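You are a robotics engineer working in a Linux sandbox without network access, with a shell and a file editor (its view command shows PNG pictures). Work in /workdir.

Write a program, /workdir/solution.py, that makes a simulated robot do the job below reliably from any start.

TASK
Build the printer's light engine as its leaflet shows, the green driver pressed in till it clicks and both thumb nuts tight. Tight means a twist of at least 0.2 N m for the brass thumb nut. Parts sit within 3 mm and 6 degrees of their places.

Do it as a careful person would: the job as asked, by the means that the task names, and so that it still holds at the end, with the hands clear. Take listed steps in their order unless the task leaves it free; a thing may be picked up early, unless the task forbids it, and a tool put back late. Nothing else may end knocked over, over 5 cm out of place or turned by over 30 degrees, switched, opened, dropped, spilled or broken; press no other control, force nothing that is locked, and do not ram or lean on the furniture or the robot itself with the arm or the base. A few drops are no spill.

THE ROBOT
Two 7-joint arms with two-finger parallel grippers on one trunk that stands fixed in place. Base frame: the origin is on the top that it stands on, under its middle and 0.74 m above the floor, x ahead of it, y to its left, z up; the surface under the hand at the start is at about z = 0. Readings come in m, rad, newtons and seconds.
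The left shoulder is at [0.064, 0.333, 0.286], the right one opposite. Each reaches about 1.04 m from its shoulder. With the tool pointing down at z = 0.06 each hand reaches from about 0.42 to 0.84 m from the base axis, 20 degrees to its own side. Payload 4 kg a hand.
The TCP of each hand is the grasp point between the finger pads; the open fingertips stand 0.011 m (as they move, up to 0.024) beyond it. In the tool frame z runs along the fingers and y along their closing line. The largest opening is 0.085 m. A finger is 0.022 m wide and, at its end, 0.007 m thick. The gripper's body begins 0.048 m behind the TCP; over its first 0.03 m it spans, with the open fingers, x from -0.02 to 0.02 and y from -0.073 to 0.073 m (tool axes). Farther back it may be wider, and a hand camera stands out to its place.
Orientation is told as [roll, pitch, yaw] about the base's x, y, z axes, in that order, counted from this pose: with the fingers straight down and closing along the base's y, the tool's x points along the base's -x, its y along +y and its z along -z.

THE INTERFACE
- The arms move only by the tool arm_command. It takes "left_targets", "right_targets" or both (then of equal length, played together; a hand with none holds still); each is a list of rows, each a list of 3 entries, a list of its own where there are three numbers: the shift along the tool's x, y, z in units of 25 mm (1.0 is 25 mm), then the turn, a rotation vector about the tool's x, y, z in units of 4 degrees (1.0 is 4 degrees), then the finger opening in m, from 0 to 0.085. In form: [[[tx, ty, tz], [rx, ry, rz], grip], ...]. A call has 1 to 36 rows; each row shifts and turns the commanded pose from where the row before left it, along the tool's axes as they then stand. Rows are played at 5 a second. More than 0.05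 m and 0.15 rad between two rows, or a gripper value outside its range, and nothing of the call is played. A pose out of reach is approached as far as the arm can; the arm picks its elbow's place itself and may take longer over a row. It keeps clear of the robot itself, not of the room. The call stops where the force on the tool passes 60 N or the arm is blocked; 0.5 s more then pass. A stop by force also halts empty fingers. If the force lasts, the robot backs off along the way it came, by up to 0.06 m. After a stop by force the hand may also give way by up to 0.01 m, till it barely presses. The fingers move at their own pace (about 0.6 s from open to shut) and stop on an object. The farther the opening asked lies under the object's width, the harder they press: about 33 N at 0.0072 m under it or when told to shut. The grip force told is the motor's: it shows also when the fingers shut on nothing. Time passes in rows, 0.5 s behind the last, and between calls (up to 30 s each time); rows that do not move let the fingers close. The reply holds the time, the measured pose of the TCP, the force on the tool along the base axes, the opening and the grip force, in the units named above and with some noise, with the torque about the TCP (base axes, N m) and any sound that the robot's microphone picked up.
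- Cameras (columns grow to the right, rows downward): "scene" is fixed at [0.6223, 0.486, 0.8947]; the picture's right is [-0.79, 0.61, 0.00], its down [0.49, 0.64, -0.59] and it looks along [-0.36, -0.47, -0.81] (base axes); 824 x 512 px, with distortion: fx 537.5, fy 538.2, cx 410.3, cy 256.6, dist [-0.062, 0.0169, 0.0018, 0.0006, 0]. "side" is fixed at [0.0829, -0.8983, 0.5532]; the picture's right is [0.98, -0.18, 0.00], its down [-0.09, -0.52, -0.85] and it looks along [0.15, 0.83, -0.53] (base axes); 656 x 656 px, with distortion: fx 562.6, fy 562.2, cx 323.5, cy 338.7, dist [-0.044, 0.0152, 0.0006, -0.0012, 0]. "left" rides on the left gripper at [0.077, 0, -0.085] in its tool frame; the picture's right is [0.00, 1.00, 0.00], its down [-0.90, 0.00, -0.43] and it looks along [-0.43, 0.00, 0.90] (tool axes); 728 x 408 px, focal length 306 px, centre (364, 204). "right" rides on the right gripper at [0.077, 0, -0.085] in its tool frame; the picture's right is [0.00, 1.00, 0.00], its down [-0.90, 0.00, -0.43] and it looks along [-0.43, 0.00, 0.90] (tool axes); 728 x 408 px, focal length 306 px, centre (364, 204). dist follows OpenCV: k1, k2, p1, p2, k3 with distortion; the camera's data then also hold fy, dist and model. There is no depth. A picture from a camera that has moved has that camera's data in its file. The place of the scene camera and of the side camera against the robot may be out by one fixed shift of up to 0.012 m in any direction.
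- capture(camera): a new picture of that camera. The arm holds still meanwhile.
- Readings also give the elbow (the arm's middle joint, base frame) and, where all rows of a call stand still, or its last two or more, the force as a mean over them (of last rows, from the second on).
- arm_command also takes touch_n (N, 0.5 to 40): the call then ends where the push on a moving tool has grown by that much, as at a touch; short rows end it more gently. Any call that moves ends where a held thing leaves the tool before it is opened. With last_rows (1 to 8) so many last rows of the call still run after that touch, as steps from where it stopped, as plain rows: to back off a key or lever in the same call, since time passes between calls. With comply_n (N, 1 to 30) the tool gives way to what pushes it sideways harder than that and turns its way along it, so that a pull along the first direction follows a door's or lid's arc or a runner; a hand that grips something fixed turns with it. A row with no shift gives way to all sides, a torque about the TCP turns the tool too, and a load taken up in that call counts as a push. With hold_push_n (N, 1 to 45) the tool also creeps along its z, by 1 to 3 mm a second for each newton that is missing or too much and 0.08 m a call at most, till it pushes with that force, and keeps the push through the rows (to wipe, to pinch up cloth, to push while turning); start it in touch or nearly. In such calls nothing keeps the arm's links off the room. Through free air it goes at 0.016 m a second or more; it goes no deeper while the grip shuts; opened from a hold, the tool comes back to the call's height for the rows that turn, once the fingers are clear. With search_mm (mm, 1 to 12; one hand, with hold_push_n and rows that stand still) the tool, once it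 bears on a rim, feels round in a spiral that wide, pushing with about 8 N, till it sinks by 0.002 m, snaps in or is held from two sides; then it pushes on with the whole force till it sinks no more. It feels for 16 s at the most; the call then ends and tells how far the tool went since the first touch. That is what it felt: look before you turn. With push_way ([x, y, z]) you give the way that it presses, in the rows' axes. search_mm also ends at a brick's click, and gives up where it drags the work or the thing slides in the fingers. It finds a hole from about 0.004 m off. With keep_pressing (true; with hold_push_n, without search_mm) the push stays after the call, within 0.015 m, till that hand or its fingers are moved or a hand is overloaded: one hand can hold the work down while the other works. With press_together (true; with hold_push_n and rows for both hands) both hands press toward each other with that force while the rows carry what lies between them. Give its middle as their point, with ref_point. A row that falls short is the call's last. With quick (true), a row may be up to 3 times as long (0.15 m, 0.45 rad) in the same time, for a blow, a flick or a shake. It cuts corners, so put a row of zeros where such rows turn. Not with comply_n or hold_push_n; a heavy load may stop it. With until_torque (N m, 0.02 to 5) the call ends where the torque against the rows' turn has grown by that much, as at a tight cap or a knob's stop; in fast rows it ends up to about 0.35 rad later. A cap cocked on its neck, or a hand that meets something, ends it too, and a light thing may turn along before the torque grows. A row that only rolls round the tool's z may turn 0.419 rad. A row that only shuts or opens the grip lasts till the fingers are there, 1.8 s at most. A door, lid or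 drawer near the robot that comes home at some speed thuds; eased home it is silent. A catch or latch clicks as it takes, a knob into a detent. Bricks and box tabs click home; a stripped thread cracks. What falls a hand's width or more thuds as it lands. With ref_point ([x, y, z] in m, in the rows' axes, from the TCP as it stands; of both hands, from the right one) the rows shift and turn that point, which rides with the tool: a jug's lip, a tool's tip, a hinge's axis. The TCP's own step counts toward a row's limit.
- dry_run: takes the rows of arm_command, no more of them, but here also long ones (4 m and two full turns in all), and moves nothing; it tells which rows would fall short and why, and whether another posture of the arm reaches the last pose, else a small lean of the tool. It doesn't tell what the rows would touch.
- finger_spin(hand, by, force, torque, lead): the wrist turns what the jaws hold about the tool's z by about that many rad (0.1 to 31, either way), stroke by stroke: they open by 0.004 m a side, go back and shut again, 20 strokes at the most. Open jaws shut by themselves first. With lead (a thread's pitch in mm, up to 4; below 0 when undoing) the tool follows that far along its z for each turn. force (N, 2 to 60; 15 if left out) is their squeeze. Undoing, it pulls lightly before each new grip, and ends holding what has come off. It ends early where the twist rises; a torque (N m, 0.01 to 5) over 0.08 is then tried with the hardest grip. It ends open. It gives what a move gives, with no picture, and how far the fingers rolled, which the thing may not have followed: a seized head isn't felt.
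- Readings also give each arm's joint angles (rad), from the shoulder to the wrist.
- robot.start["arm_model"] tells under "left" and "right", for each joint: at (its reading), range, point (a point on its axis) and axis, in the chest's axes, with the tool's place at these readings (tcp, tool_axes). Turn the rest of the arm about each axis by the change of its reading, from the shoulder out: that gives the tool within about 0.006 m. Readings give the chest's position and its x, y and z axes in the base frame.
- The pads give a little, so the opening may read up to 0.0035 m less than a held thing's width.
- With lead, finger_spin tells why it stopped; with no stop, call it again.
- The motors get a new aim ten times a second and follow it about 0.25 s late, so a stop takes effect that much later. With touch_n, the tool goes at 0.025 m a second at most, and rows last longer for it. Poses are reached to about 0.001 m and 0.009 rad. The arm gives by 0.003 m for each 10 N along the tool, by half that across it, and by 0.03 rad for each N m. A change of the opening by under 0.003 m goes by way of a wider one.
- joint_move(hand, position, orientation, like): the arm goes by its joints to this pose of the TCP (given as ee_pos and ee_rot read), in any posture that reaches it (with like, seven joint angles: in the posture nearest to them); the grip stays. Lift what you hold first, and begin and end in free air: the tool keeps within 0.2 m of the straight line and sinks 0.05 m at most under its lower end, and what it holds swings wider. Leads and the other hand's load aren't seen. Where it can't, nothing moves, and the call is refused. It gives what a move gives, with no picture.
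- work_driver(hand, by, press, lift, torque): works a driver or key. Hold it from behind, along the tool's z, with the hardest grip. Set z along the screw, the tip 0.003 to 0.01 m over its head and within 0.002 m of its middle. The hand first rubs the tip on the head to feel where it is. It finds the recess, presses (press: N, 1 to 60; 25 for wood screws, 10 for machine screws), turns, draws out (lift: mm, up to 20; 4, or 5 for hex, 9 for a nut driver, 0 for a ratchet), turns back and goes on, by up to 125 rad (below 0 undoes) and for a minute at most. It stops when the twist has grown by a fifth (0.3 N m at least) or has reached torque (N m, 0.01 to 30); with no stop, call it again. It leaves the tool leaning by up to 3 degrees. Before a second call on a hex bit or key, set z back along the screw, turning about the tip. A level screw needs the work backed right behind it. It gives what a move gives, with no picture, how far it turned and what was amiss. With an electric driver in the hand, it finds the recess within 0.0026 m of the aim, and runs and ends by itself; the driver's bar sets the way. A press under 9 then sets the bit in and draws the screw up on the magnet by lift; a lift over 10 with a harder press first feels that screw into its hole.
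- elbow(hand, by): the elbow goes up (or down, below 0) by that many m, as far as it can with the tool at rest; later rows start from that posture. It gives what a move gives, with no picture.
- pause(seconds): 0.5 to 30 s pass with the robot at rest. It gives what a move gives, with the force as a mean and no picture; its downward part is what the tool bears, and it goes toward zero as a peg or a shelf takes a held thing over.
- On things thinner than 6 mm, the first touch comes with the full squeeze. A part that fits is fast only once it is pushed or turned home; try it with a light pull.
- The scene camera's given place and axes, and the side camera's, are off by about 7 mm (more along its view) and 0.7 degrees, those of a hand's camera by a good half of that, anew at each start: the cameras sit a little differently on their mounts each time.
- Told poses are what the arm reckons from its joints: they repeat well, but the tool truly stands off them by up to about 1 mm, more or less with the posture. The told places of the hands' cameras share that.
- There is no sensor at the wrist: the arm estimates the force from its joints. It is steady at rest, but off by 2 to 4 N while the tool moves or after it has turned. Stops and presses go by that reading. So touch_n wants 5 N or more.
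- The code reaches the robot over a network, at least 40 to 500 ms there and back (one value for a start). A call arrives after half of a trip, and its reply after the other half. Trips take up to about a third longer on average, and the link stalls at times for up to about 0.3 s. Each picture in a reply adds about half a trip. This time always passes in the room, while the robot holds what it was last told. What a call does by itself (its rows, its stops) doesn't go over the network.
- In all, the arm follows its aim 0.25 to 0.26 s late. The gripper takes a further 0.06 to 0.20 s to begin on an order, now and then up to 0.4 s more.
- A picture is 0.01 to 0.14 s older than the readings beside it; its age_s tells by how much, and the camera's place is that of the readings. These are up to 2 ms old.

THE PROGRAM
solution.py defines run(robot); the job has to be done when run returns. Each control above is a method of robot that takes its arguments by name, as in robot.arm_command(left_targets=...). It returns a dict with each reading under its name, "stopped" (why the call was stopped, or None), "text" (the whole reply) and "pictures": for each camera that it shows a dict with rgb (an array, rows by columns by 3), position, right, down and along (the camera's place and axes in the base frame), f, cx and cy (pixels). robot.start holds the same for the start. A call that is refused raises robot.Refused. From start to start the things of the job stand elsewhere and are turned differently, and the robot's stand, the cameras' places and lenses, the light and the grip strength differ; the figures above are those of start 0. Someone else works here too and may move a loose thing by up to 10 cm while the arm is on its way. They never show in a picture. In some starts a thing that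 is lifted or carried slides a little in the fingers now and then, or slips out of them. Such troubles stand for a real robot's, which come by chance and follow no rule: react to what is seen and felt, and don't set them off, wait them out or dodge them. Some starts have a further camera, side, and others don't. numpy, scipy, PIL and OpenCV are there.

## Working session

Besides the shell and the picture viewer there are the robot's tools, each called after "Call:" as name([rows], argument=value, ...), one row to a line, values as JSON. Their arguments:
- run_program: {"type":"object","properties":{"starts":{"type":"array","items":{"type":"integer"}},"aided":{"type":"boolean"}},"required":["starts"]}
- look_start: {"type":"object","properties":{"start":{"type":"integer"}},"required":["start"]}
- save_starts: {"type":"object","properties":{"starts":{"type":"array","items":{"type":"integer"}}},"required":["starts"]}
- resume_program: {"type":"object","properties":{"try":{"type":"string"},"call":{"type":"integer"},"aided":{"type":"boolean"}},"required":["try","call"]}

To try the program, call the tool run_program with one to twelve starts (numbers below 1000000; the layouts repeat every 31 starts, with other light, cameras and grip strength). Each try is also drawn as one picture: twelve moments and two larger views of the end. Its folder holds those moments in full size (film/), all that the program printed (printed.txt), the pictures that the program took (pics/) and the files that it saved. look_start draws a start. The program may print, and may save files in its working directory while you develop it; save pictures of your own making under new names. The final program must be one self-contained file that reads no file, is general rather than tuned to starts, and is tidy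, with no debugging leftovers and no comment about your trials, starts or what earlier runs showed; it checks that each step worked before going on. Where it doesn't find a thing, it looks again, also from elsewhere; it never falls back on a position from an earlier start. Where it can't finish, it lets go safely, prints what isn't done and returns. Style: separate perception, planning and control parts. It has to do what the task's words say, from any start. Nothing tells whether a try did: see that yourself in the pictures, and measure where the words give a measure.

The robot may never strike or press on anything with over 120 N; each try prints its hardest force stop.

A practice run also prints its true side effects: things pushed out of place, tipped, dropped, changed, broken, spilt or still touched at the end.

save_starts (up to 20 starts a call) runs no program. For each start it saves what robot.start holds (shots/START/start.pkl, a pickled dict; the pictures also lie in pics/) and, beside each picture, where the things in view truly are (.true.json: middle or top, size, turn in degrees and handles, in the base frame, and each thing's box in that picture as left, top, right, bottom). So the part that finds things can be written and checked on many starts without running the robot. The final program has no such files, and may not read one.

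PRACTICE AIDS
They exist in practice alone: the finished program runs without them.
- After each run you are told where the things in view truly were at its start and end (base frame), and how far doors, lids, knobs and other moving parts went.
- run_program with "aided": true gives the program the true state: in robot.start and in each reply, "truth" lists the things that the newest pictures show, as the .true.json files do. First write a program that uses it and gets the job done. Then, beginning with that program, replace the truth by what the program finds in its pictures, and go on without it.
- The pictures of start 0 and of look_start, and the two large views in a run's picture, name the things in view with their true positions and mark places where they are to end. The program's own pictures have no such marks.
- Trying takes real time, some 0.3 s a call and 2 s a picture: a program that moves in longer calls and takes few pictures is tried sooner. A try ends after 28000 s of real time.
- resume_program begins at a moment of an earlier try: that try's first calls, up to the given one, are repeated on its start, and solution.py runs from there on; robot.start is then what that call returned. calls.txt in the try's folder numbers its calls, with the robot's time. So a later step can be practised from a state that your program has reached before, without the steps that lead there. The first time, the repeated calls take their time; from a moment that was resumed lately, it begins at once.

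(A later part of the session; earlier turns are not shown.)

```bash
cd /workdir && cat src/26_scene.py src/28_track.py src/30_chain.py src/32_room.py
```

```text
@dataclasses.dataclass(eq=False)
class Thing:
    kind: Kind
    place: np.ndarray
    seat: np.ndarray = None    # its pose on the heat sink, once it sits there
    fell: bool = False         # whether it may lie another way up than it seems to


class Scene:
    """The things of the job, where they were last seen, and the terrain round them."""

    def __init__(self, start):
        free = [(x, y, 0) for x in (-0.2, 0.1) for y in (-0.395, 0.395)]
        free += [picture["position"] for picture in start["pictures"].values()]
        free += [start[hand + point] for hand in HANDS for point in ("_ee_pos", "_elbow")]
        self.terrain = Terrain(free)
        self.things = []
        self.vacant = []        # things that weren't where they had seemed to be
        self.last_poses = {}    # by kind: the last known pose of one that has gone missing

    @property
    def sink(self):
        return self.of(SINK)[0]

    @property
    def seated(self):
        return [thing for thing in self.things if thing.seat is not None]

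    def of(self, kind):
        return [thing for thing in self.things if thing.kind.part is kind]

    def loose(self, kind):
        return [thing for thing in self.of(kind) if thing.seat is None]

    def in_seat(self, kind, seat):
        return next((thing for thing in self.seated
                     if thing.kind is kind and distance(thing.seat, seat) < 0.01), None)

    def lacking(self, kind):
        return max(len(kind.seats), 1) - len(self.of(kind))

    def solids(self, *left_out):
        return [(thing.kind.shape, thing.place) for thing in self.things if thing not in left_out]

    def settle(self):
        self.terrain.settle(self.solids() + [(ROBOT_FEET, np.eye(4))])

    def lose(self, thing):
        self.things.remove(thing)
        self.vacant.append(thing)
        self.last_poses[thing.kind] = thing.place
        self.settle()

    def take_in(self, thing):
        """Adds a thing that has been found.

        Where its looks don't tell which end is its top, it has tipped away from where it stood.
        """
        before = self.last_poses.get(thing.kind.righted)
        if before is not None and not thing.kind.round:
            shift = (inverse(before) @ thing.place)[1, 3]
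            thing.place = max((thing.place @ turn for turn in turns_round(thing.kind.sides)),
                              key=lambda place: shift * (inverse(before) @ place)[1, 0])
        self.things.append(thing)
        if thing.kind is SINK:
            self.move_sink(thing.place)

    def move_sink(self, place):
        self.sink.place = place
        for thing in self.things:
            if thing.seat is not None:
                thing.place = place @ thing.seat


class Survey:
    """Gathers the things that the scene lacks from pictures taken high over the table."""

    def __init__(self, scene, after_mishap=False):
        self.scene, self.after_mishap = scene, after_mishap
        self.kinds = sorted(filter(scene.lacking, (SINK,) + STEPS), key=lambda kind: -kind.shape.radius)
        self.sought = self.kinds + [kind for kind in FALLEN if after_mishap and kind.part in self.kinds]
        self.views, self.sightings = [], []

    def add(self, view):
        terrain = self.scene.terrain
        terrain.add(view)
        self.scene.settle()
        cells = np.c_[terrain.grid.reshape(-1, 2), np.zeros(terrain.height.size)]
        cells = cells[view.overlooks(cells) & view.shows(view.table, cells), :2]
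        if len(cells) > 80:
            self.views.append(view)
            for kind in self.sought:
                self.sightings += sightings_in(view, kind, cells.min(axis=0), cells.max(axis=0), self.scene.solids())

    def calibrate(self, open_views):
        """Finds how the cameras sit, given a view of each with its fingers fully open."""
        self._aim([view.camera for view in open_views])
        for view in open_views:
            find_pads(view)
        self._aim([view.camera for view in open_views])

    def _aim(self, cameras):
        aim_cameras(cameras, [group for _, group in self.groups(0.02)])
        for sighting in self.sightings:
            sighting.place = sighting.place_if((0, 0, 0))

    def groups(self, within=0.006):
        """The things found, each with its sightings."""
        found, solids = [], self.scene.solids(*self.scene.seated)
        for kind in self.kinds:
            alike = [one for one in self.sightings if one.kind.part is kind]
            groups = [sorted((other for other in alike
                              if other.kind is one.kind and distance(other.place, one.place) < within),
                             key=lambda other: -other.sureness) for one in alike]
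            wanted = len(found) + self.scene.lacking(kind)
            for group in sorted(groups, key=self.weight, reverse=True):
                thing = Thing(group[0].kind, group[0].place, fell=self.after_mishap)
                if (len(found) < wanted and self.weight(group) > 0.06
                        and not overlaps(thing.kind, thing.place, solids)
                        and self.scene.terrain.surrounds(thing.kind.shape, thing.place)):
                    found.append((thing, group))
                    solids.append((thing.kind.shape, thing.place))
        return found

    def is_sure(self):
        """Whether all that is lacking has been seen well."""
        sure = [group for _, group in self.groups() if self.weight(group) > 0.15]
        return len(sure) == sum(map(self.scene.lacking, self.kinds))

    def conclude(self):
        for thing, _ in self.groups():
            self.scene.take_in(thing)
        self.scene.settle()

    def weight(self, group):
        """The evidence of these sightings, less that of the pictures that lack one."""
        middle = raised(group[0].place, group[0].kind.top)[:3, 3]
        missed = {view for view in self.views if view.overlooks(middle)} - {one.view for one in group}
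        disproved = [gone for gone in self.scene.vacant
                     if gone.kind is group[0].kind and distance(gone.place, group[0].place) < 0.01]
        return (sum(one.sureness ** 4 for one in group) - 0.035 * len(missed)) / (1 + 2 * len(disproved))


def find_near(view, kind, place, hiders, within):
    """The best pose for an upright thing that may be a little off, and how well it suits the picture."""
    steps = np.linspace(-within, within, 13)
    shifts = best_shifts(view, kind.shape, place, lattice(steps, steps, [0]), 2, hiders)
    return best_fit(fit(view, kind.shape, twist(shift) @ place, on_table(kind, within / 2), hiders)
                    for shift in [(0, 0, 0), *shifts])


def find_again(view, scene, thing, load=()):
    """Where a thing stands on the table now, or None. Someone may have moved it."""
    kind, others = thing.kind, scene.solids(thing)
    hiders = others + list(load)
    place, agreed = find_near(view, kind, thing.place, hiders, 6 * MM)
    sureness = agreed * (1 if kind is SINK else max(colour_match(view, kind, place, hiders), 0.7))
    if sureness < 0.7:
        loose = scene.solids(thing, *scene.seated)
        for other in sightings_in(view, kind, place[:2, 3] - 0.12, place[:2, 3] + 0.12, hiders):
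            if other.sureness > sureness + 0.1 and not overlaps(kind, other.place, loose):
                place, sureness = other.place, other.sureness
    return place if sureness > 0.3 else None


def way_up(view, scene, thing):
    """The sighting that best explains a close view of a thing that has fallen."""
    kinds = [kind for kind in STEPS + FALLEN if kind.part is thing.kind.part]
    return max((Sighting(view, kind, thing.place, scene.solids(thing)) for kind in kinds),
               key=lambda sighting: sighting.explained * (1.1 if sighting.kind is thing.kind else 1))


def find_held(view, kind, held, may_swing):
    """The pose, in the tool frame, of the part between the fingers. It may have slid a little."""
    def fit_from(guess):
        def sights_at(change):
            return [(view, kind.shape, view.tool @ twist(change[:3], change[3:]) @ guess, [])]

        sights = sights_at(align(sights_at, (MM, 0.5 * MM, MM, 0.003, 0.01, 0.003), (4, 3, 2, 1.5)))
        return inverse(view.tool) @ sights[0][2], agreement(sights)

    best, agreed = fit_from(held)
    if agreed < 0.7 and may_swing:
        slides = lattice(np.arange(-12, 13), [0], np.arange(-4, 13)) * MM @ view.tool[:3, :3].T
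        guesses = []
        for swing in np.array([0, 3, -3, 7, -7, 12, -12, 20, -20]) * DEG:
            swung = view.tool @ twist(turn=(0, swing, 0)) @ held
            guesses.append(inverse(view.tool) @ twist(best_shifts(view, kind.shape, swung, slides, 1)[0]) @ swung)
        best, agreed = best_fit([(best, agreed + 0.16), *map(fit_from, guesses)])
    return best


def is_seated(view, scene, thing, goal):
    """Whether the picture shows the thing at its goal."""
    spread = [2 * MM] * 3 + [0.03, 0.03, 0 if thing.kind.round else 0.03]
    place, agreed = fit(view, thing.kind.shape, goal, spread, scene.solids(thing))
    seen, wanted = (apply(frame, (0, 0, thing.kind.top)) - view.pose[:3, 3] for frame in (place, goal))
    aside = np.linalg.norm(np.cross(seen, unit(wanted)))
    return agreed > 0.25 and aside < 3 * MM and angle_between(place, goal) < 6 * DEG

# =============================================================================
# PLANNING
# =============================================================================

class Chain:
    """One arm's kinematics. Postures have the elbow up and the third joint at zero."""

    SPARE = np.transpose([(0.1, 0.05, 0, 0.18, 0.1, 0.05, 0.15),
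                          (-0.1, -0.05, 0, -0.04, -0.1, -0.05, -0.15)])

    def __init__(self, start, hand):
        model = start["arm_model"][hand]
        chest = twist(start["chest position"])
        chest[:3, :3] = np.transpose(start["chest axes"])
        self.limits = model["range"] + self.SPARE
        self.points = apply(chest, model["point"])
        self.axes = unit(np.array(model["axis"]) @ chest[:3, :3].T)
        tool = twist(model["tcp"])
        tool[:3, :3] = Rotation.from_matrix(np.transpose(model["tool_axes"])).as_matrix()
        upright = self.links(-np.array(model["at"]))
        self.points = np.array([apply(link, point) for link, point in zip(upright, self.points)])
        self.axes = np.array([link[:3, :3] @ axis for link, axis in zip(upright, self.axes)])
        self.rest = upright[-1] @ chest @ tool
        self.shoulder = np.r_[self.points[0, :2], self.points[1, 2]]
        self.elbow = self.points[3]
        self.wrist = np.r_[self.points[4, :2], self.points[5, 2]]

    def links(self, joints):
        """How each link has moved from where it is with all joints at zero."""
        frames = [np.eye(4)]
        for point, axis, angle in zip(self.points, self.axes, joints):
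            step = twist(turn=axis * angle)
            step[:3, 3] = point - step[:3, :3] @ point
            frames.append(frames[-1] @ step)
        return frames[1:]

    def tool(self, joints):
        return self.links(joints)[-1] @ self.rest

    def posture(self, tool):
        """The joint angles that reach the pose with room to spare, or None."""
        x, y, z = apply(tool @ inverse(self.rest), self.wrist) - self.shoulder
        sideways = self.wrist[1] - self.shoulder[1]
        upper, fore = self.elbow[2] - self.shoulder[2], self.wrist[2] - self.elbow[2]
        out = np.sqrt(max(x * x + y * y - sideways ** 2, 0))
        cosine = (out ** 2 + z ** 2 - upper ** 2 - fore ** 2) / (2 * upper * fore)
        if abs(cosine) > 1 or out < 0.05:
            return None
        bend = np.arccos(cosine)
        lean = np.arctan2(out, z) - np.arctan2(fore * np.sin(bend), upper + fore * cosine)
        swing = np.arctan2(y, x) - np.arctan2(sideways, out)
        rest = inverse(pose(yaw=swing) @ twist(turn=(0, lean + bend, 0))) @ tool @ inverse(self.rest)
        angles = [swing, lean, 0, bend, np.arctan2(rest[1, 2], rest[0, 2]),
                  np.arccos(np.clip(rest[2, 2], -1, 1)), np.arctan2(rest[2, 1], -rest[2, 0])]
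        joints = wrap(angles * np.sign(self.axes.sum(axis=1)))
        inside = (joints > self.limits[:, 0]) & (joints < self.limits[:, 1])
        return joints if inside.all() else None

    def limbs(self, joints):
        """Balls that fill the arm from its foot to the elbow, and from there to the wrist."""
        links = self.links(joints)
        elbow, wrist = apply(links[2], self.elbow), apply(links[4], self.wrist)
        foot = self.shoulder * (1, 1, 0)
        inner = [beads(foot, self.shoulder, 0.052), beads(foot + (0, 0, 0.22), self.shoulder, 0.07),
                 beads(self.shoulder, elbow, 0.06)]
        return np.vstack(inner), np.vstack([np.r_[elbow, 0.07], beads(elbow, wrist, 0.052)])


LIFT = 0.115         # how high a part is lifted before it is carried
NEAR = 0.04          # how far over a part the hand has a last look
PICK_SLACK = 0.011   # how much wider than a part the fingers come down
LEAVE_SLACK = 0.006  # and how much wider they leave it


@functools.lru_cache(maxsize=None)
def hand_balls(opening):
    """Balls, in the tool frame, that fill the two fingers' ends, and the rest of the hand."""
    tip, half = fingertip(opening), opening / 2
    fingers = []
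    body = [beads((0, 0, -0.1), (0, 0, -0.27), 0.047), [(-0.04, 0, -0.11, 0.028), (0, 0, -0.31, 0.07)],
            beads((0.08, -0.012, -0.1), (0.08, 0.012, -0.1), 0.026),
            beads((0.055, -0.025, -0.16), (0.055, 0.025, -0.16), 0.03)]
    for side in (-1, 1):
        pad, back = side * (half + 0.0037), side * (half + 0.009)
        fingers += [beads((-0.0075, pad, tip - up), (0.0075, pad, tip - up), 0.0037)[::2]
                    for up in (0.0035, 0.012, 0.024)]
        fingers.append(beads((0, back, tip - 0.01), (0, back, tip - 0.04), 0.007))
        body.append(beads((0, side * (half + 0.016), tip - 0.054), (0, side * 0.05, -0.085), 0.018))
    return np.vstack(fingers), np.vstack(body)


class Room:
    """All that one arm has to keep clear of."""

    POLE = beads((0, 0, 0.11), (-0.26, 0, 1.1), 0.026)

    def __init__(self, chain, terrain, solids, other_arm):
        self.chain, self.terrain, self.solids = chain, terrain, solids
        self.robot = np.vstack([self.POLE, other_arm])

    def gap_to_things(self, balls):
        gap = 0.05
        for shape, place in self.solids:
            local = apply(inverse(place), balls[:, :3])
            if (np.linalg.norm(local, axis=1) - balls[:, 3]).min() < shape.radius + gap:
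                gap = min(gap, (shape.distance(local) - balls[:, 3]).min())
        return gap

    def gaps(self, joints, opening, load=None):
        """How near the arm, less its fingers' ends, is to known things and to unknown ones."""
        inner, forearm = self.chain.limbs(joints)
        body = hand_balls(opening)[1]
        hand = moved_balls(self.chain.tool(joints), body if load is None else np.vstack([body, load]))
        balls = np.vstack([hand, forearm])
        centres, radii = balls[:, :3], balls[:, 3]
        known = min(ball_gap(hand, inner), ball_gap(balls, self.robot), self.gap_to_things(hand),
                    (np.minimum(ROBOT_FEET.distance(centres), centres[:, 2]) - radii).min(),
                    (self.terrain.wall_distance(centres) - radii).min() + 0.01)
        return known, (self.terrain.distance(centres) - radii).min()

    def above(self, tool):
        """The pose from which the hand comes down to this one: straight over it, if it reaches there."""
        inward = unit((self.chain.shoulder - tool[:3, 3]) * (1, 1, 0))
        for back in (0, 0.02, 0.04, 0.06):
            above = twist(back * inward) @ raised(tool, LIFT)
            if self.chain.posture(twist(-0.005 * inward) @ above) is not None:
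                return above
        return raised(tool, LIFT)

    def strain(self, tool, opening, from_above=True):
        """How tight it is for the hand at this pose: 0 in the open, inf if it can't be there."""
        if self.chain.posture(tool) is None:
            return np.inf
        way = [tool, raised(tool, NEAR), self.above(tool)] if from_above else [tool]
        postures = [self.chain.posture(step) for step in way]
        if any(joints is None for joints in postures):
            return np.inf
        fingers = moved_balls(tool, hand_balls(opening)[0])
        fingers = self.gap_to_things(np.vstack([fingers + (0, 0, up, 0) for up in (0, 0.01, 0.02)]))
        known, unknown = np.min([self.gaps(joints, opening) for joints in postures], axis=0)
        if fingers < -0.5 * MM or known < 3 * MM or unknown < -0.06:
            return np.inf
        spare = np.abs(np.array(postures)[:, :, None] - self.chain.limits).min()
        lacks = (4 - fingers / MM) / 2, (0.03 - known) / 0.007, (0.02 - unknown) / 0.012, (0.15 - spare) / 0.12
        return (np.maximum(lacks, 0) ** 2).sum()

    def route(self, start, goal, opening, load=None):
        """The postures to go by, or None where no way is clear."""
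        fingers = hand_balls(opening)[0]
        load = fingers if load is None else np.vstack([fingers, load])
        ends = [self.gaps(joints, opening, load) for joints in (start, goal)]
        wanted = np.minimum(np.min(ends, axis=0) - 0.004, (0.03, 0.02))
        ways = [[start] + first + last[::-1] + [goal]
                for first in self._ways_out(start) for last in self._ways_out(goal)]
        allowed = np.array([0.7 * max(wanted[0], 0.005), 0.03])
        best, least_lack = None, 1
        for way in sorted(ways, key=lambda way: np.abs(np.diff(way, axis=0)).sum() + len(way)):
            lack = 0
            for joints in np.vstack([joint_steps(*leg, 0.07) for leg in zip(way, way[1:])]):
                lack = max(lack, *((wanted - self.gaps(joints, opening, load)) / allowed))
                if lack >= least_lack:
                    break
            if lack < 0.1:
                return way[1:]
            if lack < least_lack:
                best, least_lack = way[1:], lack
        return best

    def _ways_out(self, joints):
        """Ways from a posture up into free air."""
        tool = self.chain.tool(joints)
        inward = unit((self.chain.shoulder - tool[:3, 3]) * (1, 1, 0))
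        upright = np.r_[joints[0], 0.1, 0, 1.3, 0, 1.6, joints[6]]
        ways = [[], [upright]]
        for back, height in itertools.product((0, 0.1, -0.1), (0.2, 0.34)):
            above = self.chain.posture(twist(back * inward) @ raised(tool, max(height - tool[2, 3], 0.03)))
            if above is not None:
                ways += [[above], [above, upright]] if height > 0.3 else [[above]]
        return ways


def ball_gap(these, those):
    return (distance_matrix(these[:, :3], those[:, :3]) - these[:, 3:] - those[:, 3]).min()


def joint_steps(start, end, step):
    """Postures evenly spread after the start up to the end. The last joint counts for less."""
    span = np.abs((end - start) * (1, 1, 1, 1, 0.6, 0.6, 0.2)).max()
    return np.linspace(start, end, int(span / step) + 2)[1:]


LOOKOUTS = [(-50, 0.42, 0), (-20, 0.42, 30), (30, 0.38, 30), (35, 0.28, 0), (85, 0.28, 15)]
FURTHER_LOOKOUTS = [(120, 0.3, 20), (85, 0.45, 20), (55, 0.5, 25), (10, 0.55, 30), (-22, 0.64, 30),
                    (-50, 0.6, 25), (-10, 0.3, 0)]


def lookouts(chain, table):
    """Postures from which the camera overlooks the table.

    Each entry gives the bearing away from the other arm, the distance and the outward lean.
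    """
    for bearing, distance, lean in table:
        foot = pose(*chain.shoulder[:2], 0, bearing * DEG * np.sign(chain.shoulder[1]))
        joints = chain.posture(foot @ pose(distance, 0, 0.36, np.pi) @ leaning(lean * DEG))
        if joints is not None:
            yield joints


def leaning(angle):
    """The tool pointing down, then leant so that its fingers point toward the camera's side."""
    return twist(turn=(0, angle, 0)) @ TOOL_DOWN


def parking(joints):
    """The posture in which an arm is out of the other's way."""
    return np.r_[0.25, 0, 0, 0.45, 0, 1.5, np.clip(joints[6], -1.5, 1.5)]


def arm_balls(chain, joints):
    return np.vstack(chain.limbs(joints) + (moved_balls(chain.tool(joints), np.vstack(hand_balls(0.085))),))
```

```bash
cd /workdir && cat src/34_plan.py src/40_arm.py src/42_crew.py
```

```text
TO_SEAT, ASIDE, UPRIGHT = "into its seat", "to a handier spot", "back on its feet"


@dataclasses.dataclass(eq=False)
class Grip:
    frame: np.ndarray    # the tool's pose in the part's frame
    width: float
    lean: float
    cost: float


@dataclasses.dataclass
class Stance:
    """How a hand stands to a thing, or to the place that the thing goes to."""

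    cost: float
    turn: np.ndarray = None    # from that pose to the pose that the thing has in the grip
    opening: float = None


@dataclasses.dataclass
class Transfer:
    """One hand takes a thing to a goal."""

    cost: float
    hand: str = None
    thing: Thing = None
    grip: Grip = None
    taking: Stance = None
    goal: np.ndarray = None
    purpose: str = None


def cheaper(*options):
    return min(options, key=lambda option: option.cost)


@functools.lru_cache(maxsize=None)
def grips(kind):
    """The grips on this kind of part, the plainest first."""
    found = []
    leans = [0, 12, -12, 24, -24, 34, -34, 44] + ([-40, -46, 50, 56, 62] if kind.righted else [])
    for rank, (turn, width, tip, offset) in enumerate(kind.holds):
        for lean in np.array(leans) * DEG:
            ends = pose(offset * MM, 0, tip * MM + 0.011 * abs(np.sin(lean)), turn * DEG)
            cost = 1.5 * (rank > 0) + (lean / 0.2) ** 2 * (1.4 if lean < 0 else 1)
            found.append(Grip(ends @ leaning(lean) @ pose(z=-fingertip(width * MM)), width * MM, lean,
                              cost / 4 if kind.righted else cost))
    return sorted(found, key=lambda grip: grip.cost)


def serves(grip, kind, purpose):
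    """Whether a grip can serve this purpose at all."""
    if purpose == UPRIGHT:
        return (inverse(kind.lying) @ grip.frame)[2, 2] < -0.45
    return not (kind is NUT and purpose == TO_SEAT and grip.lean)


def alike_turns(kind):
    return turns_round(1 if kind.righted and not kind.round else kind.sides)


def free_stroke(room, tool):
    """How far the hand can screw a nut on from this pose in one stroke, and how tight that is."""
    stroke, strain = 0, 0
    for angle in np.arange(0.4, 2.9, 0.4):
        here = room.strain(tool @ pose(yaw=angle), 0.04, from_above=False)
        if here > (8 if stroke > 0.6 else 30):
            break
        stroke, strain = angle - 0.2, max(strain, here)
    return stroke, strain / 2 + (2.6 / stroke if stroke > 0.5 else np.inf)


def wrist_cost(room, tool):
    joints = room.chain.posture(tool)
    return 0.5 if joints is None else 0.05 * joints[6] ** 2


def taking_stance(room, kind, grip, place):
    """The best way to take a thing. If need be the fingers come down askew and turn it as they shut."""
    best = Stance(np.inf)
    between = pose(apply(grip.frame, (0, 0, fingertip(grip.width)))[0])
    for skew in np.array([0, 20, -20, 38, -38] if kind.shape.radius > 1.8 * grip.width else [0]) * DEG:
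        opening = round((grip.width + 0.022 * abs(np.sin(skew))) / np.cos(skew) + PICK_SLACK, 4)
        for alike in alike_turns(kind):
            turn = alike @ between @ pose(yaw=skew) @ inverse(between)
            tool, cost = place @ turn @ grip.frame, 25 * abs(skew)
            if skew and room.gap_to_things(moved_balls(place @ turn, outline_balls(kind))) < 2 * MM:
                cost += 25
            if cost < best.cost:
                cost += room.strain(tool, opening)
                best = cheaper(best, Stance(cost + wrist_cost(room, tool), turn, opening))
    return best


def putting_stance(room, kind, grip, place, purpose):
    best, opening = Stance(np.inf), grip.width + LEAVE_SLACK
    screwing = kind is NUT and purpose == TO_SEAT
    turns = [turn @ inverse(kind.lying) for turn in turns_round(18)] if purpose == UPRIGHT else alike_turns(kind)
    for turn in turns:
        tool = place @ turn @ grip.frame
        cost = room.strain(tool, opening)
        if screwing and cost < best.cost:
            cost += free_stroke(room, tool)[1]
        best = cheaper(best, Stance(cost + wrist_cost(room, tool @ pose(yaw=1.3 * screwing)), turn, opening))
    return best


def outline_balls(kind):
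    return np.pad(kind.shape.points[::9], ((0, 0), (0, 1)))


class Planner:
    """Chooses the hand, the grip and the turns for the next step, given each hand's room."""

    DETOUR = 6

    def __init__(self, scene, rooms, busy_hand, failed):
        self.scene, self.rooms, self.busy_hand, self.failed = scene, rooms, busy_hand, failed
        self.known = {}

    def _once(self, method, hand, thing, grip, place, *more):
        key = method, hand, thing, grip, place.tobytes(), more
            self.known[key] = method(self.rooms(hand, thing), thing.kind, grip, place, *more)

    def _transfer(self, thing, source, goals, purpose, limit):
        """The best transfer, or one of infinite cost where none costs less than the limit."""
        best = Transfer(np.inf)
        for grip, hand in itertools.product(grips(thing.kind), HANDS):
            cost = grip.cost * (1 if purpose == TO_SEAT else 0.5) + 0.5 * (hand != self.busy_hand)
            cost += 3 * sum((one.thing, one.hand, one.grip) == (thing, hand, grip) for one in self.failed) ** 2
            if cost >= limit or not serves(grip, thing.kind, purpose):
                continue
            taking = self._once(taking_stance, hand, thing, grip, source)
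            for rank, goal in enumerate(goals):
                total = cost + taking.cost + 0.3 * rank
                if total < limit:
                    total += self._once(putting_stance, hand, thing, grip, goal, purpose).cost
                if total < limit:
                    best, limit = Transfer(total, hand, thing, grip, taking, goal, purpose), total
        return best

    def _first_leg(self, things, goals, purpose):
        """The next transfer that brings one of the things to a goal, if need be by way of the table."""
        best = Transfer(np.inf)
        for thing in things:
            best = cheaper(best, self._transfer(thing, thing.place, goals, purpose, best.cost))
        limit = best.cost - self.DETOUR
        for thing in things if limit > 1 else ():
            for spot in itertools.islice(self._free_spots(thing), 16 if thing.kind.round else 48):
                second = self._transfer(thing, spot, goals, purpose, limit)
                first = self._transfer(thing, thing.place, [spot], ASIDE, max(0, min(limit, 1e3) - second.cost))
                if first.cost + second.cost < limit:
                    best = dataclasses.replace(first, cost=first.cost + second.cost + self.DETOUR)
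                    limit = first.cost + second.cost - 0.5
        return best

    def toward(self, things, seat):
        """The next transfer on the way of one of the things to the seat. Those that stand go first."""
        best = self._first_leg([thing for thing in things if not thing.kind.righted], [seat], TO_SEAT)
        for thing in things:
            if best.hand is None and thing.kind.righted:
                step = 5 if thing.kind.round else 40
                spots = list(itertools.islice(self._free_spots(thing), 0, 12 * step, step))
                best = self._first_leg([thing], spots, UPRIGHT)
        return best

    def tightening(self, nut):
        """The hand and the stance for screwing on a nut that sits on its stud."""
        stances = {hand: putting_stance(self.rooms(hand, nut), NUT, grips(NUT)[0], nut.place, TO_SEAT)
                   for hand in HANDS}
        hand = min(HANDS, key=lambda hand: stances[hand].cost + (hand != self.busy_hand))
        return hand, stances[hand]

    def _free_spots(self, thing):
        """Poses on bare table with room round them, the handiest first."""
        terrain, others = self.scene.terrain, self.scene.solids(thing)
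        middle = (self.scene.sink.place[:2, 3] + thing.place[:2, 3] + (0.8, 0)) / 4
        cells = terrain.grid[::4, ::4][terrain.height[::4, ::4] == 0]
        cells = cells[ROBOT_FEET.distance(np.pad(cells, ((0, 0), (0, 1)))) > 0.06 + thing.kind.shape.radius]
        for one in self.failed:
            cells = cells[np.linalg.norm(cells - one.goal[:2, 3], axis=1) > 0.05]
        outline = thing.kind.shape.points[::5] * (1, 1, 0)
        for x, y in cells[np.argsort(np.linalg.norm(cells - middle, axis=1))]:
            for yaw in (0,) if thing.kind.round else np.arange(8 if thing.kind.righted else 4) * np.pi / 4:
                ground = apply(pose(x, y, 0, yaw), outline)
                if (terrain.distance(ground).min() > 0.04
                        and all(shape.distance(apply(inverse(place), ground)).min() > 0.025
                                for shape, place in others if distance(place, pose(x, y)) < 0.3)
                        and not overlaps(thing.kind, pose(x, y, 0, yaw), others)):
                    yield pose(x, y, 0, yaw)


# =============================================================================
# CONTROL
# =============================================================================

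class Trouble(Exception):
    """A step did not work."""


class Stuck(Exception):
    """The job can't be finished."""


class Arm:
    """One arm with its gripper and camera."""

    def __init__(self, robot, hand):
        self.robot, self.hand = robot, hand
        self.chain, self.camera = Chain(robot.start, hand), Camera(robot.start, hand)
        self.opening = 0.085
        self.snaps = 0
        self.tool = self.joints = self.width = None
        self._note(robot.start)

    def _note(self, reply):
        self.tool = told_tool(reply, self.hand)
        self.joints = np.array(reply[self.hand + "_joint angles"])
        self.width = reply[self.hand + "_grip_width"]
        self.snaps += "snap" in reply["text"]
        return reply

    def _call(self, control, **arguments):
        try:
            return self._note(control(**arguments))
        except self.robot.Refused as refusal:
            raise Trouble(f"the robot refused a move ({refusal})") from refusal

    def view(self, reply):
        return View(self.camera, reply["pictures"][self.hand], self.width)

    def look(self):
        view = self.view(self.robot.capture(camera=self.hand))
        self.tool = view.tool
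        return view

    def follow(self, route):
        """Goes through the postures, and comes to rest."""
        for posture in route:
            for joints in joint_steps(self.joints, posture, 1.1):
                self._swing(joints)
        self._call(self.robot.pause, seconds=0.5)

    def _swing(self, joints):
        """Goes to the posture by the joints or, where that is refused, the same way by rows."""
        aim = self.chain.tool(joints)
        angles = Rotation.from_matrix((aim @ TOOL_DOWN)[:3, :3]).as_euler("xyz")
        try:
            stopped = self._note(self.robot.joint_move(hand=self.hand, position=aim[:3, 3].tolist(),
                                                       orientation=angles.tolist(), like=joints.tolist()))["stopped"]
        except self.robot.Refused:
            for between in joint_steps(self.joints, joints, 0.2):
                self.move(self.chain.tool(between))
        else:
            if stopped:
                raise Trouble(f"the arm stopped on its way ({stopped})")

    def _rows(self, start, goal, step):
        """The rows of a straight way."""
        change = inverse(start) @ goal
        shift, turn = change[:3, 3].round(7), turn_of(change).round(7)
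        turn_step = 0.14 if shift.any() or turn[:2].any() else 0.4
        count = min(int(max(np.linalg.norm(shift) / step, np.linalg.norm(turn) / turn_step)) + 1, 24)
        return [[(apply(twist(turn=-turn * i / count), shift) / count / 0.025).tolist(),
                 (turn / count / (4 * DEG)).tolist(), self.opening] for i in range(count)]

    def _play(self, way, step, **options):
        """Plays the rows that lead through these poses."""
        rows = [row for start, goal in zip([self.tool] + way, way) for row in self._rows(start, goal, step)]
        return self._call(self.robot.arm_command, **{self.hand + "_targets": rows}, **options)

    def move(self, goal, step=0.02, by_way_of=()):
        """Goes straight through free air."""
        for way in ([*by_way_of, goal, goal], [goal, goal]):
            stopped = self._play(way, step)["stopped"]
            if stopped:
                raise Trouble(f"the hand stopped on its way ({stopped})")
            if distance(self.tool, goal) < 8 * MM:
                return
        raise Trouble("the hand doesn't reach where it has to")

    def roll_back(self, goal):
        self.move(goal, by_way_of=[self.tool @ pose(yaw=heading(inverse(self.tool) @ goal))])

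    def feel(self, goal, step=2 * MM, by_way_of=()):
        """Goes slowly toward the goal, and stops at a touch."""
        self._play([*by_way_of, goal], step, touch_n=10)

    def press(self, force, rows, **options):
        """Presses straight down."""
        down = (-self.tool[2, :3]).tolist()
        self._play([self.tool] * rows, MM, hold_push_n=force, push_way=down, **options)

    def set_fingers(self, opening):
        self.opening = float(np.clip(opening, 0, 0.085))
        self._play([self.tool], MM)

    def holds(self, width):
        """Whether the fingers are shut on something this wide."""
        return self.opening < width and self.width > MM and abs(self.width - width) < 4 * MM

    def spin(self, angle, torque):
        """Screws the nut between the fingers on. Tells how far they rolled and whether it's tight."""
        reply = self._call(self.robot.finger_spin, hand=self.hand, by=angle, force=15, torque=torque, lead=1)
        self.opening = self.width
        tight = "torque asked for" in (reply["stopped"] or "")
        if reply["stopped"] and not tight:
            raise Trouble(f"the nut didn't turn ({reply['stopped']})")
        return reply["fingers rolled"], tight


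class Crew:
    """The two arms. One works at a time, while the other is parked."""

    def __init__(self, robot, scene):
        self.scene = scene
        self.arms = {hand: Arm(robot, hand) for hand in HANDS}
        self.arm = self.arms["left"]
        self.parked = set()
        self.sink_missed = 0

    def _other(self, hand):
        return self.arms[HANDS[hand == HANDS[0]]]

    def room(self, hand, *left_out, once_parked=False):
        other = self._other(hand)
        joints = parking(other.joints) if once_parked and other not in self.parked else other.joints
        return Room(self.arms[hand].chain, self.scene.terrain, self.scene.solids(*left_out),
                    arm_balls(other.chain, joints))

    def use(self, hand):
        """Makes this hand the working one."""
        other = self._other(hand)
        if other not in self.parked:
            self.arm = other
            self.travel(parking(other.joints))
        self.arm, self.parked = self.arms[hand], {other}
        return self.arm

    def travel(self, joints, load=None):
        arm = self.arm
        route = None if joints is None else self.room(arm.hand).route(arm.joints, joints, round(arm.width, 3), load)
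        if route is None:
            raise Trouble("no way is clear for the arm")
        arm.follow(route)

    def go_above(self, tool, load=None):
        self.travel(self.arm.chain.posture(self.room(self.arm.hand).above(tool)), load)

    def rise(self, tool):
        """Goes up to the pose above this one, first of all straight up."""
        above = self.room(self.arm.hand).above(tool)
        if distance(above, raised(tool, LIFT)) > MM:
            self.arm.move(raised(tool, NEAR))
        self.arm.move(above)

    def back_off(self):
        """Goes gently up from wherever the working hand is, as far as it easily reaches."""
        tool = self.arm.tool
        for height in np.arange(0.2 - tool[2, 3], 0, -0.02):
            if height < 0.06 or self.arm.chain.posture(raised(tool, height)) is not None:
                return self.arm.feel(raised(tool, height), 0.01)

    def sight_sink(self, view, load=()):
        """The heat sink's pose as this view shows it. The scene takes it over."""
        found = find_again(view, self.scene, self.scene.sink, load)
        self.sink_missed = self.sink_missed + 1 if found is None else 0
        if self.sink_missed > 1:
            self.scene.lose(self.scene.sink)
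        if found is None:
            raise Trouble("the heat sink isn't where it was")
        self.scene.move_sink(flattened(found))
        return found

    def _views_from(self, table):
        """Takes a picture from each of these lookouts that a hand can get to."""
        for hand in sorted(HANDS, key=lambda hand: hand != self.arm.hand):
            arm = self.use(hand)
            for joints in lookouts(arm.chain, table):
                room, opening = self.room(hand), round(arm.width, 3)
                roomy = min(room.gaps(joints, opening, hand_balls(opening)[0])) > 0.02
                route = roomy and room.route(arm.joints, joints, opening)
                if route:
                    arm.follow(route)
                    yield arm.look()

    def survey(self, start):
        """Finds the things of the job, and calibrates the cameras on the way."""
        survey = Survey(self.scene)
        open_views = [arm.view(start) for arm in self.arms.values()]
        for view in open_views:
            find_pads(view)
            survey.add(view)
        for table in (LOOKOUTS, FURTHER_LOOKOUTS):
            for view in self._views_from(table):
                survey.add(view)
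            survey.calibrate(open_views)
            if survey.is_sure():
                break
        survey.conclude()

    def search(self):
        """Looks for what the scene lacks, first from where the hand is, then from elsewhere."""
        survey = Survey(self.scene, after_mishap=True)
        self.arm.set_fingers(0.085)
        for view in itertools.chain([self.arm.look()], self._views_from(LOOKOUTS),
                                    self._views_from(FURTHER_LOOKOUTS)):
            survey.add(view)
            if survey.is_sure():
                break
        survey.conclude()
```

```bash
cd /workdir && cat src/44_carry.py src/46_build.py
```

```text
class Carry:
    """Carries out one transfer. While the thing is in the hand, it isn't part of the scene."""

    def __init__(self, crew, transfer):
        self.crew, self.scene, self.transfer = crew, crew.scene, transfer
        self.thing, self.kind, self.grip = transfer.thing, transfer.thing.kind, transfer.grip
        self.arm = crew.use(transfer.hand)
        self.held = None      # the thing's pose in the tool frame
        self.source = None    # and the pose that it was taken from
        self.snaps_before = self.arm.snaps

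    def approach(self):
        """Goes over the thing and looks. Tells whether the plan still holds."""
        planned = self.thing.place
        self.crew.go_above(planned @ self.transfer.taking.turn @ self.grip.frame)
        self._sight_thing()
        return distance(self.thing.place, planned) < 8 * MM and angle_between(self.thing.place, planned) < 6 * DEG

    def _sight_thing(self):
        view = self.arm.look()
        if self.thing.fell:
            sighting = way_up(view, self.scene, self.thing)
            if sighting.kind is not self.kind and sighting.sureness > 0.45:
                self.thing.kind, self.thing.place = sighting.kind, sighting.place
                raise Trouble(f"the {self.kind.name} lies another way up")
        found = find_again(view, self.scene, self.thing)
        if found is None:
            self.scene.lose(self.thing)
            raise Trouble(f"the {self.kind.name} isn't where it was")
        turn = 0 if self.kind.round else wrap(heading(found) - heading(self.thing.place), 2 * np.pi / self.kind.sides)
        self.thing.place = pose(found[0, 3], found[1, 3], 0, heading(self.thing.place) + turn)

    def take(self):
        arm, taking = self.arm, self.transfer.taking
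        arm.opening = taking.opening
        arm.move(raised(self.thing.place @ taking.turn @ self.grip.frame, NEAR))
        self._sight_thing()
        self.source = self.thing.place @ taking.turn
        tool = self.source @ self.grip.frame
        if distance(arm.tool, raised(tool, NEAR)) > 5 * MM:
            raise Trouble(f"the {self.kind.name} has moved")
        self._grasp(tool, inverse(self.grip.frame))

    def _grasp(self, tool, held):
        """Comes down to this pose, shuts the fingers and lifts the thing."""
        self.arm.feel(tool, 5 * MM)
        if distance(self.arm.tool, tool) > 3 * MM:
            raise Trouble(f"the fingers met something on their way down to the {self.kind.name}")
        self.arm.set_fingers(self.grip.width - 8 * MM)
        if not self.arm.holds(self.grip.width):
            if self.thing.seat is not None:
                self.scene.lose(self.thing)
            raise Trouble(f"the fingers didn't get the {self.kind.name}")
        self.held = held
        self.scene.things.remove(self.thing)
        self.scene.last_poses[self.kind] = self.thing.place
        self.crew.rise(tool)

    def take_back(self, tool, held):
        """Takes the thing out of its seat again, as it was held before."""
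        self.arm.move(raised(tool, NEAR))
        self._grasp(raised(tool, MM), held)

    def _look(self, may_swing=True):
        """Finds the thing in the hand anew, and returns the view."""
        if not self.arm.holds(self.grip.width):
            raise Trouble(f"the {self.kind.name} slipped out of the fingers")
        view = self.arm.look()
        self.held = find_held(view, self.kind, self.held, may_swing)
        return view

    def _bring_over(self, goal, purpose):
        """Carries the thing to above the goal, and tells which way round it is to go there."""
        stance = putting_stance(self.crew.room(self.arm.hand), self.kind, self.grip, goal, purpose)
        if stance.turn is None:
            raise Trouble(f"the hand can't bring the {self.kind.name} {purpose}")
        self.crew.go_above(goal @ stance.turn @ self.grip.frame, moved_balls(self.held, outline_balls(self.kind)))
        return stance.turn

    def _sight_sink(self):
        """Finds the thing in the hand and the heat sink in one picture."""
        view = self._look()
        return self.crew.sight_sink(view, [(self.kind.shape, view.tool @ self.held)])

    def _height_over(self, goal):
        return (inverse(goal) @ self.arm.tool @ self.held)[2, 3]

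    def _line_up(self, seat):
        """Brings the thing to just over its seat, by sight, and returns its goal."""
        goal = self.scene.sink.place @ seat
        for spare in (4 * MM, 0, 0, 0):
            self.arm.move(raised(goal, self.kind.hover + spare) @ inverse(self.held))
            goal = self._sight_sink() @ seat
            miss = inverse(goal) @ self.arm.tool @ self.held
            if np.hypot(*miss[:2, 3]) > 0.015:
                raise Trouble("the heat sink has moved")
            if np.hypot(*miss[:2, 3]) < 0.4 * MM and abs(heading(miss)) * self.kind.shape.radius < 0.4 * MM:
                break
        return goal

    def insert(self, seat):
        """Brings the thing into its seat, and keeps hold of it. Returns its pose on the heat sink."""
        for _ in range(3):
            planned = self.scene.sink.place
            turned = seat @ self._bring_over(planned @ seat, TO_SEAT)
            if distance(self._sight_sink() @ seat, planned @ seat) < 8 * MM:
                break
        deep_enough = self.kind.proud + 2.5 * MM
        for attempt in range(3):
            goal = self._line_up(turned)
            tool = goal @ inverse(self.held)
            self.arm.feel(raised(tool, self.kind.proud - 4 * MM), by_way_of=[raised(tool, self.kind.hover - MM)])
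            if attempt and self._height_over(goal) > deep_enough:
                self.arm.press(10, 4, search_mm=3)
            self._look(may_swing=False)
            if self._height_over(goal) < deep_enough:
                return
        raise Trouble(f"the {self.kind.name} doesn't go into its seat")

    def click_in(self):
        for force in (20, 28):
            self.arm.press(force, 11)
            if self.arm.snaps > self.snaps_before:
                return
        raise Trouble(f"the {self.kind.name} didn't click")

    def hand_over(self, seat=None):
        """Makes the thing part of the scene again: in this seat, or else on the table."""
        self.thing.place = flattened(self.arm.tool @ self.held) if seat is None else self.scene.sink.place @ seat
        self.thing.seat, self.thing.fell, self.held = seat, bool(self.kind.righted), None
        self.scene.things.append(self.thing)

    def leave(self):
        """Opens the fingers and goes up. Returns a view taken on the way."""
        tool = self.arm.tool
        self.arm.set_fingers(self.grip.width + LEAVE_SLACK)
        self.arm.move(raised(tool, NEAR), 0.01)
        view = self.arm.look()
        self.crew.rise(tool)
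        return view

    def set_down(self, spot, purpose):
        goal = spot @ self._bring_over(spot, purpose)
        for height in (NEAR, 0.008):
            self._look()
            self.arm.move(raised(goal, height) @ inverse(self.held))
        self.arm.feel(raised(goal, -2 * MM) @ inverse(self.held))
        if purpose == UPRIGHT:
            self.thing.kind, self.held = self.kind.righted, self.held @ self.kind.lying
        self.hand_over()
        self.leave()


class Nuts:
    """Screws the thumb nuts down their studs."""

    THREAD = 40                     # how far a nut turns till it is tight, in rad
    RUN_ON = 25                     # and how far it goes on before the other one does
    TWISTS = (0.33, 0.27, 0.23, 0.205)    # in N m; a nut gets the highest that the fingers give without slipping

    def __init__(self, crew):
        self.crew, self.scene = crew, crew.scene
        self.turned = collections.Counter()

    def _height(self, nut):
        return NUT.proud * max(1 - self.turned[nut] / self.THREAD, 0)

    def _turn(self, nut, home, angle, torque):
        """Turns the nut stroke by stroke, and tells whether it has come tight.

        Home is the pose at which a stroke begins once the nut is down.
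        """
        arm = self.crew.arm
        stroke = max(free_stroke(self.crew.room(arm.hand, nut), home)[0], 0.4)
        for _ in range(int(angle / stroke) + 1):
            if angle_between(arm.tool, home) > 0.1:
                arm.roll_back(raised(home, self._height(nut)))
            rolled, tight = arm.spin(stroke, torque)
            self.turned[nut] += rolled
            nut.seat = pose(*nut.seat[:2, 3], NUT.seats[0][2, 3] + self._height(nut))
            nut.place = self.scene.sink.place @ nut.seat
            if tight:
                return True
        return False

    def run_on(self, nut):
        """Starts the nut that the hand has just set on its stud."""
        self._turn(nut, raised(self.crew.arm.tool, -NUT.proud), self.RUN_ON, self.TWISTS[-1])

    def _get_round(self, nut, hand, grip):
        """Brings the open fingers down round the nut, and returns the tool's pose."""
        arm, planned = self.crew.use(hand), nut.place
        self.crew.go_above(planned @ grip)
        self.crew.sight_sink(arm.look())
        if distance(nut.place, planned) > 8 * MM:
            raise Trouble("the heat sink has moved")
        arm.opening = grips(NUT)[0].width + PICK_SLACK
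        arm.move(raised(nut.place @ grip, 0.02))
        place, agreed = find_near(arm.look(), NUT, nut.place, self.scene.solids(nut), 3 * MM)
        if agreed < 0.2:
            raise Trouble("the thumb nut isn't to be seen on its stud")
        tool = twist(place[:3, 3] - nut.place[:3, 3]) @ nut.place @ grip
        arm.feel(tool, 5 * MM)
        if distance(arm.tool, tool) > 3 * MM:
            raise Trouble("the fingers didn't get round the thumb nut")
        return tool

    def tighten(self, nut, hand, stance):
        if stance.turn is None:
            raise Trouble("no hand can get at the thumb nut")
        home = raised(self._get_round(nut, hand, stance.turn @ grips(NUT)[0].frame), -self._height(nut))
        tight = any(self._turn(nut, home, max(self.THREAD + 4 - self.turned[nut], 2), torque)
                    for torque in self.TWISTS)
        self.crew.rise(self.crew.arm.tool)
        if not tight:
            raise Trouble("the thumb nut hasn't come tight")


class Builder:
    """Goes through the leaflet's steps."""

    def __init__(self, robot):
        self.start = robot.start
        self.scene = Scene(robot.start)
        self.crew = Crew(robot, self.scene)
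        self.nuts = Nuts(self.crew)
        self.failed = []
        self.to_tighten = [NUT.seats[index] for index in (1, 0, 1)]
        self.sought_at = None    # how many things were known after the last search

    def to_place(self):
        return [(kind, seat) for kind in STEPS for seat in kind.seats if self.scene.in_seat(kind, seat) is None]

    def build(self):
        self.crew.survey(self.start)
        attempts = collections.Counter()
        while self.to_tighten:
            to_place = self.to_place()
            attempts[len(to_place), len(self.to_tighten)] += 1
            if max(attempts.values()) > 12:
                raise Stuck("a step failed again and again")
            try:
                self.find_missing(to_place[0][0] if to_place else None)
                if to_place:
                    self.place(*to_place[0])
                else:
                    self.tighten()
            except Trouble as trouble:
                print(f"Trouble: {trouble}.")
                self.let_go()

    def let_go(self):
        """Opens the working hand and takes it up out of the way."""
        with contextlib.suppress(Trouble):
            self.crew.arm.set_fingers(max(self.crew.arm.opening, self.crew.arm.width + LEAVE_SLACK))
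            self.crew.back_off()

    def planner(self):
        return Planner(self.scene, functools.partial(self.crew.room, once_parked=True),
                       self.crew.arm.hand, self.failed)

    def find_missing(self, kind):
        """Looks for things that have gone missing, and looks again if the next step needs them."""
        def needed():
            return SINK if self.scene.lacking(SINK) else None if self.scene.loose(kind) else kind

        lost = any(map(self.scene.lacking, STEPS)) and len(self.scene.things) != self.sought_at
        for attempt in range(2):
            if needed() or (lost and not attempt):
                self.crew.search()
                self.sought_at = len(self.scene.things)
        if needed():
            raise Stuck(f"a {needed().name} is nowhere to be seen")

    def place(self, kind, seat):
        """Brings a part into the seat, or one step nearer to that."""
        transfer = self.planner().toward(self.scene.loose(kind), self.scene.sink.place @ seat)
        if transfer.hand is None:
            raise Stuck(f"no hand can bring a {kind.name} to its place")
        carry = Carry(self.crew, transfer)
        try:
            if not carry.approach():
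                return
            carry.take()
            if transfer.purpose == TO_SEAT:
                self.mount(carry, seat)
            else:
                carry.set_down(transfer.goal, transfer.purpose)
        except Trouble:
            self.failed.append(transfer)
            if carry.held is not None and carry.arm.holds(transfer.grip.width):
                self.crew.back_off()
                carry.set_down(carry.source, ASIDE)
            raise

    def mount(self, carry, seat, second_try=False):
        """Puts the part that is held into the seat. If it doesn't look right there, it's set in anew."""
        carry.insert(seat)
        if carry.kind is DRIVER:
            carry.click_in()
        hold = carry.arm.tool, carry.held
        carry.hand_over(seat)
        if carry.kind is NUT:
            self.nuts.run_on(carry.thing)
        view = carry.leave()
        if not is_seated(view, self.scene, carry.thing, self.crew.sight_sink(view) @ carry.thing.seat):
            print(f"The {carry.kind.name} went in, but doesn't look seated.")
            if not (second_try or carry.kind.proud):
                carry.take_back(*hold)
                self.mount(carry, seat, second_try=True)

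    def tighten(self):
        nut = self.scene.in_seat(NUT, self.to_tighten[0])
        self.nuts.tighten(nut, *self.planner().tightening(nut))
        del self.to_tighten[0]


def run(robot):
    builder = Builder(robot)
    try:
        builder.build()
        print("The light engine is built.")
    except (Stuck, Trouble) as reason:
        builder.let_go()
        left = collections.Counter(kind.name for kind, _ in builder.to_place())
        print(f"Giving up: {reason}. Not done:",
              "".join(f"{count} x {name} to put in place; " for name, count in left.items())
              + "the thumb nuts to tighten.")
```

```bash
cd /workdir && ls runs/020_start19 && cat runs/020_start19/printed.txt && grep -n "MOVED\|!!!!!\|NONE\|REFUSED\|=====" runs/020_start19/log.txt | cut -c1-170
```

```text
calls.txt
film
film.png
log.txt
pics
printed.txt
rec.pkl
solution.py
Trouble: the lamp bar has moved.
Trouble: the hand doesn't reach where it has to.
Trouble: the hand stopped on its way (stopped in row 7 (right hand): the held thing left the tool; the commanded pose is now the measured one).
The light engine is built.
calls 573 sim 1316.4 real 2483 cpu 122
40:    toward ===== lamp bar right cost 0.6 lean 0 w32 op43 seat from [252.6 250.7   0.    0.    0.   96.1] (0.1s)
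73:    toward ===== lamp bar right cost 2.9 lean -12 w32 op43 seat from [124.6  32.3   0.    0.    0.   55.3] (0.4s)
81:    find_again MOVED [-12.8  70.2   0.    0.    0.    1.3] (0.4s)
82:    __init__ !!!!! ('the lamp bar has moved',) (0.0s)
85:    toward ===== lamp bar right cost 6.9 lean -12 w32 op43 seat from [60.6 60.9  0.   0.   0.  56.9] (0.7s)
145:    __init__ !!!!! ("the hand doesn't reach where it has to",) (0.0s)
154:    __init__ !!!!! ("the hand doesn't reach where it has to",) (0.0s)
190:    toward ===== lamp bar right cost 4.9 lean -12 w32 op43 seat from [62.5 73.1  0.   0.   0.  57.8] (0.5s)
236:    toward ===== lens holder right cost 0.0 lean 0 w36 op47 seat from [371.8 259.2   0.    0.    0.   91.8] (0.1s)
275:    toward ===== lens holder left cost 2.9 lean -12 w36 op47 seat from [242.  451.1   0.    0.    0.   18.1] (0.1s)
314:    toward ===== lens left cost 0.1 lean 0 w28 op39 seat from [ 380.6 -147.7    0.     0.     0.    -0. ] (1.3s)
352:    toward ===== lens left cost 0.1 lean 0 w28 op39 seat from [ 207.3 -192.2    0.     0.     0.    -0. ] (1.2s)
386:    toward ===== lens left cost 0.7 lean 0 w28 op39 seat from [436.8  78.7   0.    0.    0.   -0.1] (1.0s)
416:    toward ===== lens left cost 1.4 lean 12 w28 op39 seat from [100.9 -93.2   0.    0.    0.   -0.1] (0.9s)
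458:    toward ===== lens left cost 1.7 lean 12 w28 op39 seat from [ 199.2 -410.8    0.     0.     0.    -0. ] (0.9s)
498:    toward ===== lens left cost 2.2 lean -12 w28 op39 seat from [446.7 -20.7   0.    0.    0.   -0.1] (0.7s)
536:    toward ===== fan right cost 2.6 lean 0 w60 op70 seat from [119.5 180.1   0.    0.    0.  129.6] (0.1s)
572:    toward ===== driver right cost 13.9 lean -34 w46 op57 spot from [ 92.3 242.2   0.    0.    0.    5.5] (2.3s)
597:    toward ===== driver right cost 1.3 lean 12 w46 op57 seat from [220.9 180.4   0.    0.    0.  -45.1] (0.0s)
632:    toward ===== hood right cost 0.0 lean 0 w3 op14 seat from [ 484.5 -318.5    0.     0.     0.     2.5] (0.0s)
669:    toward ===== thumb nut right cost 3.5 lean 0 w26 op38 seat from [ 278.9 -135.7    0.     0.     0.    -0. ] (1.0s)
680:    __init__ !!!!! ('the hand stopped on its way (stopped in row 7 (right hand): the held thing left the tool; the commanded pose is now the measured one)',) (0.0s)
687:    toward ===== thumb nut right cost 3.9 lean 0 w26 op38 seat from [ 299.7 -137.4    0.     0.     0.     0. ] (0.9s)
736:    toward ===== thumb nut left cost 4.4 lean 0 w26 op38 seat from [ 207.7 -308.6    0.     0.     0.    -0. ] (0.3s)
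```

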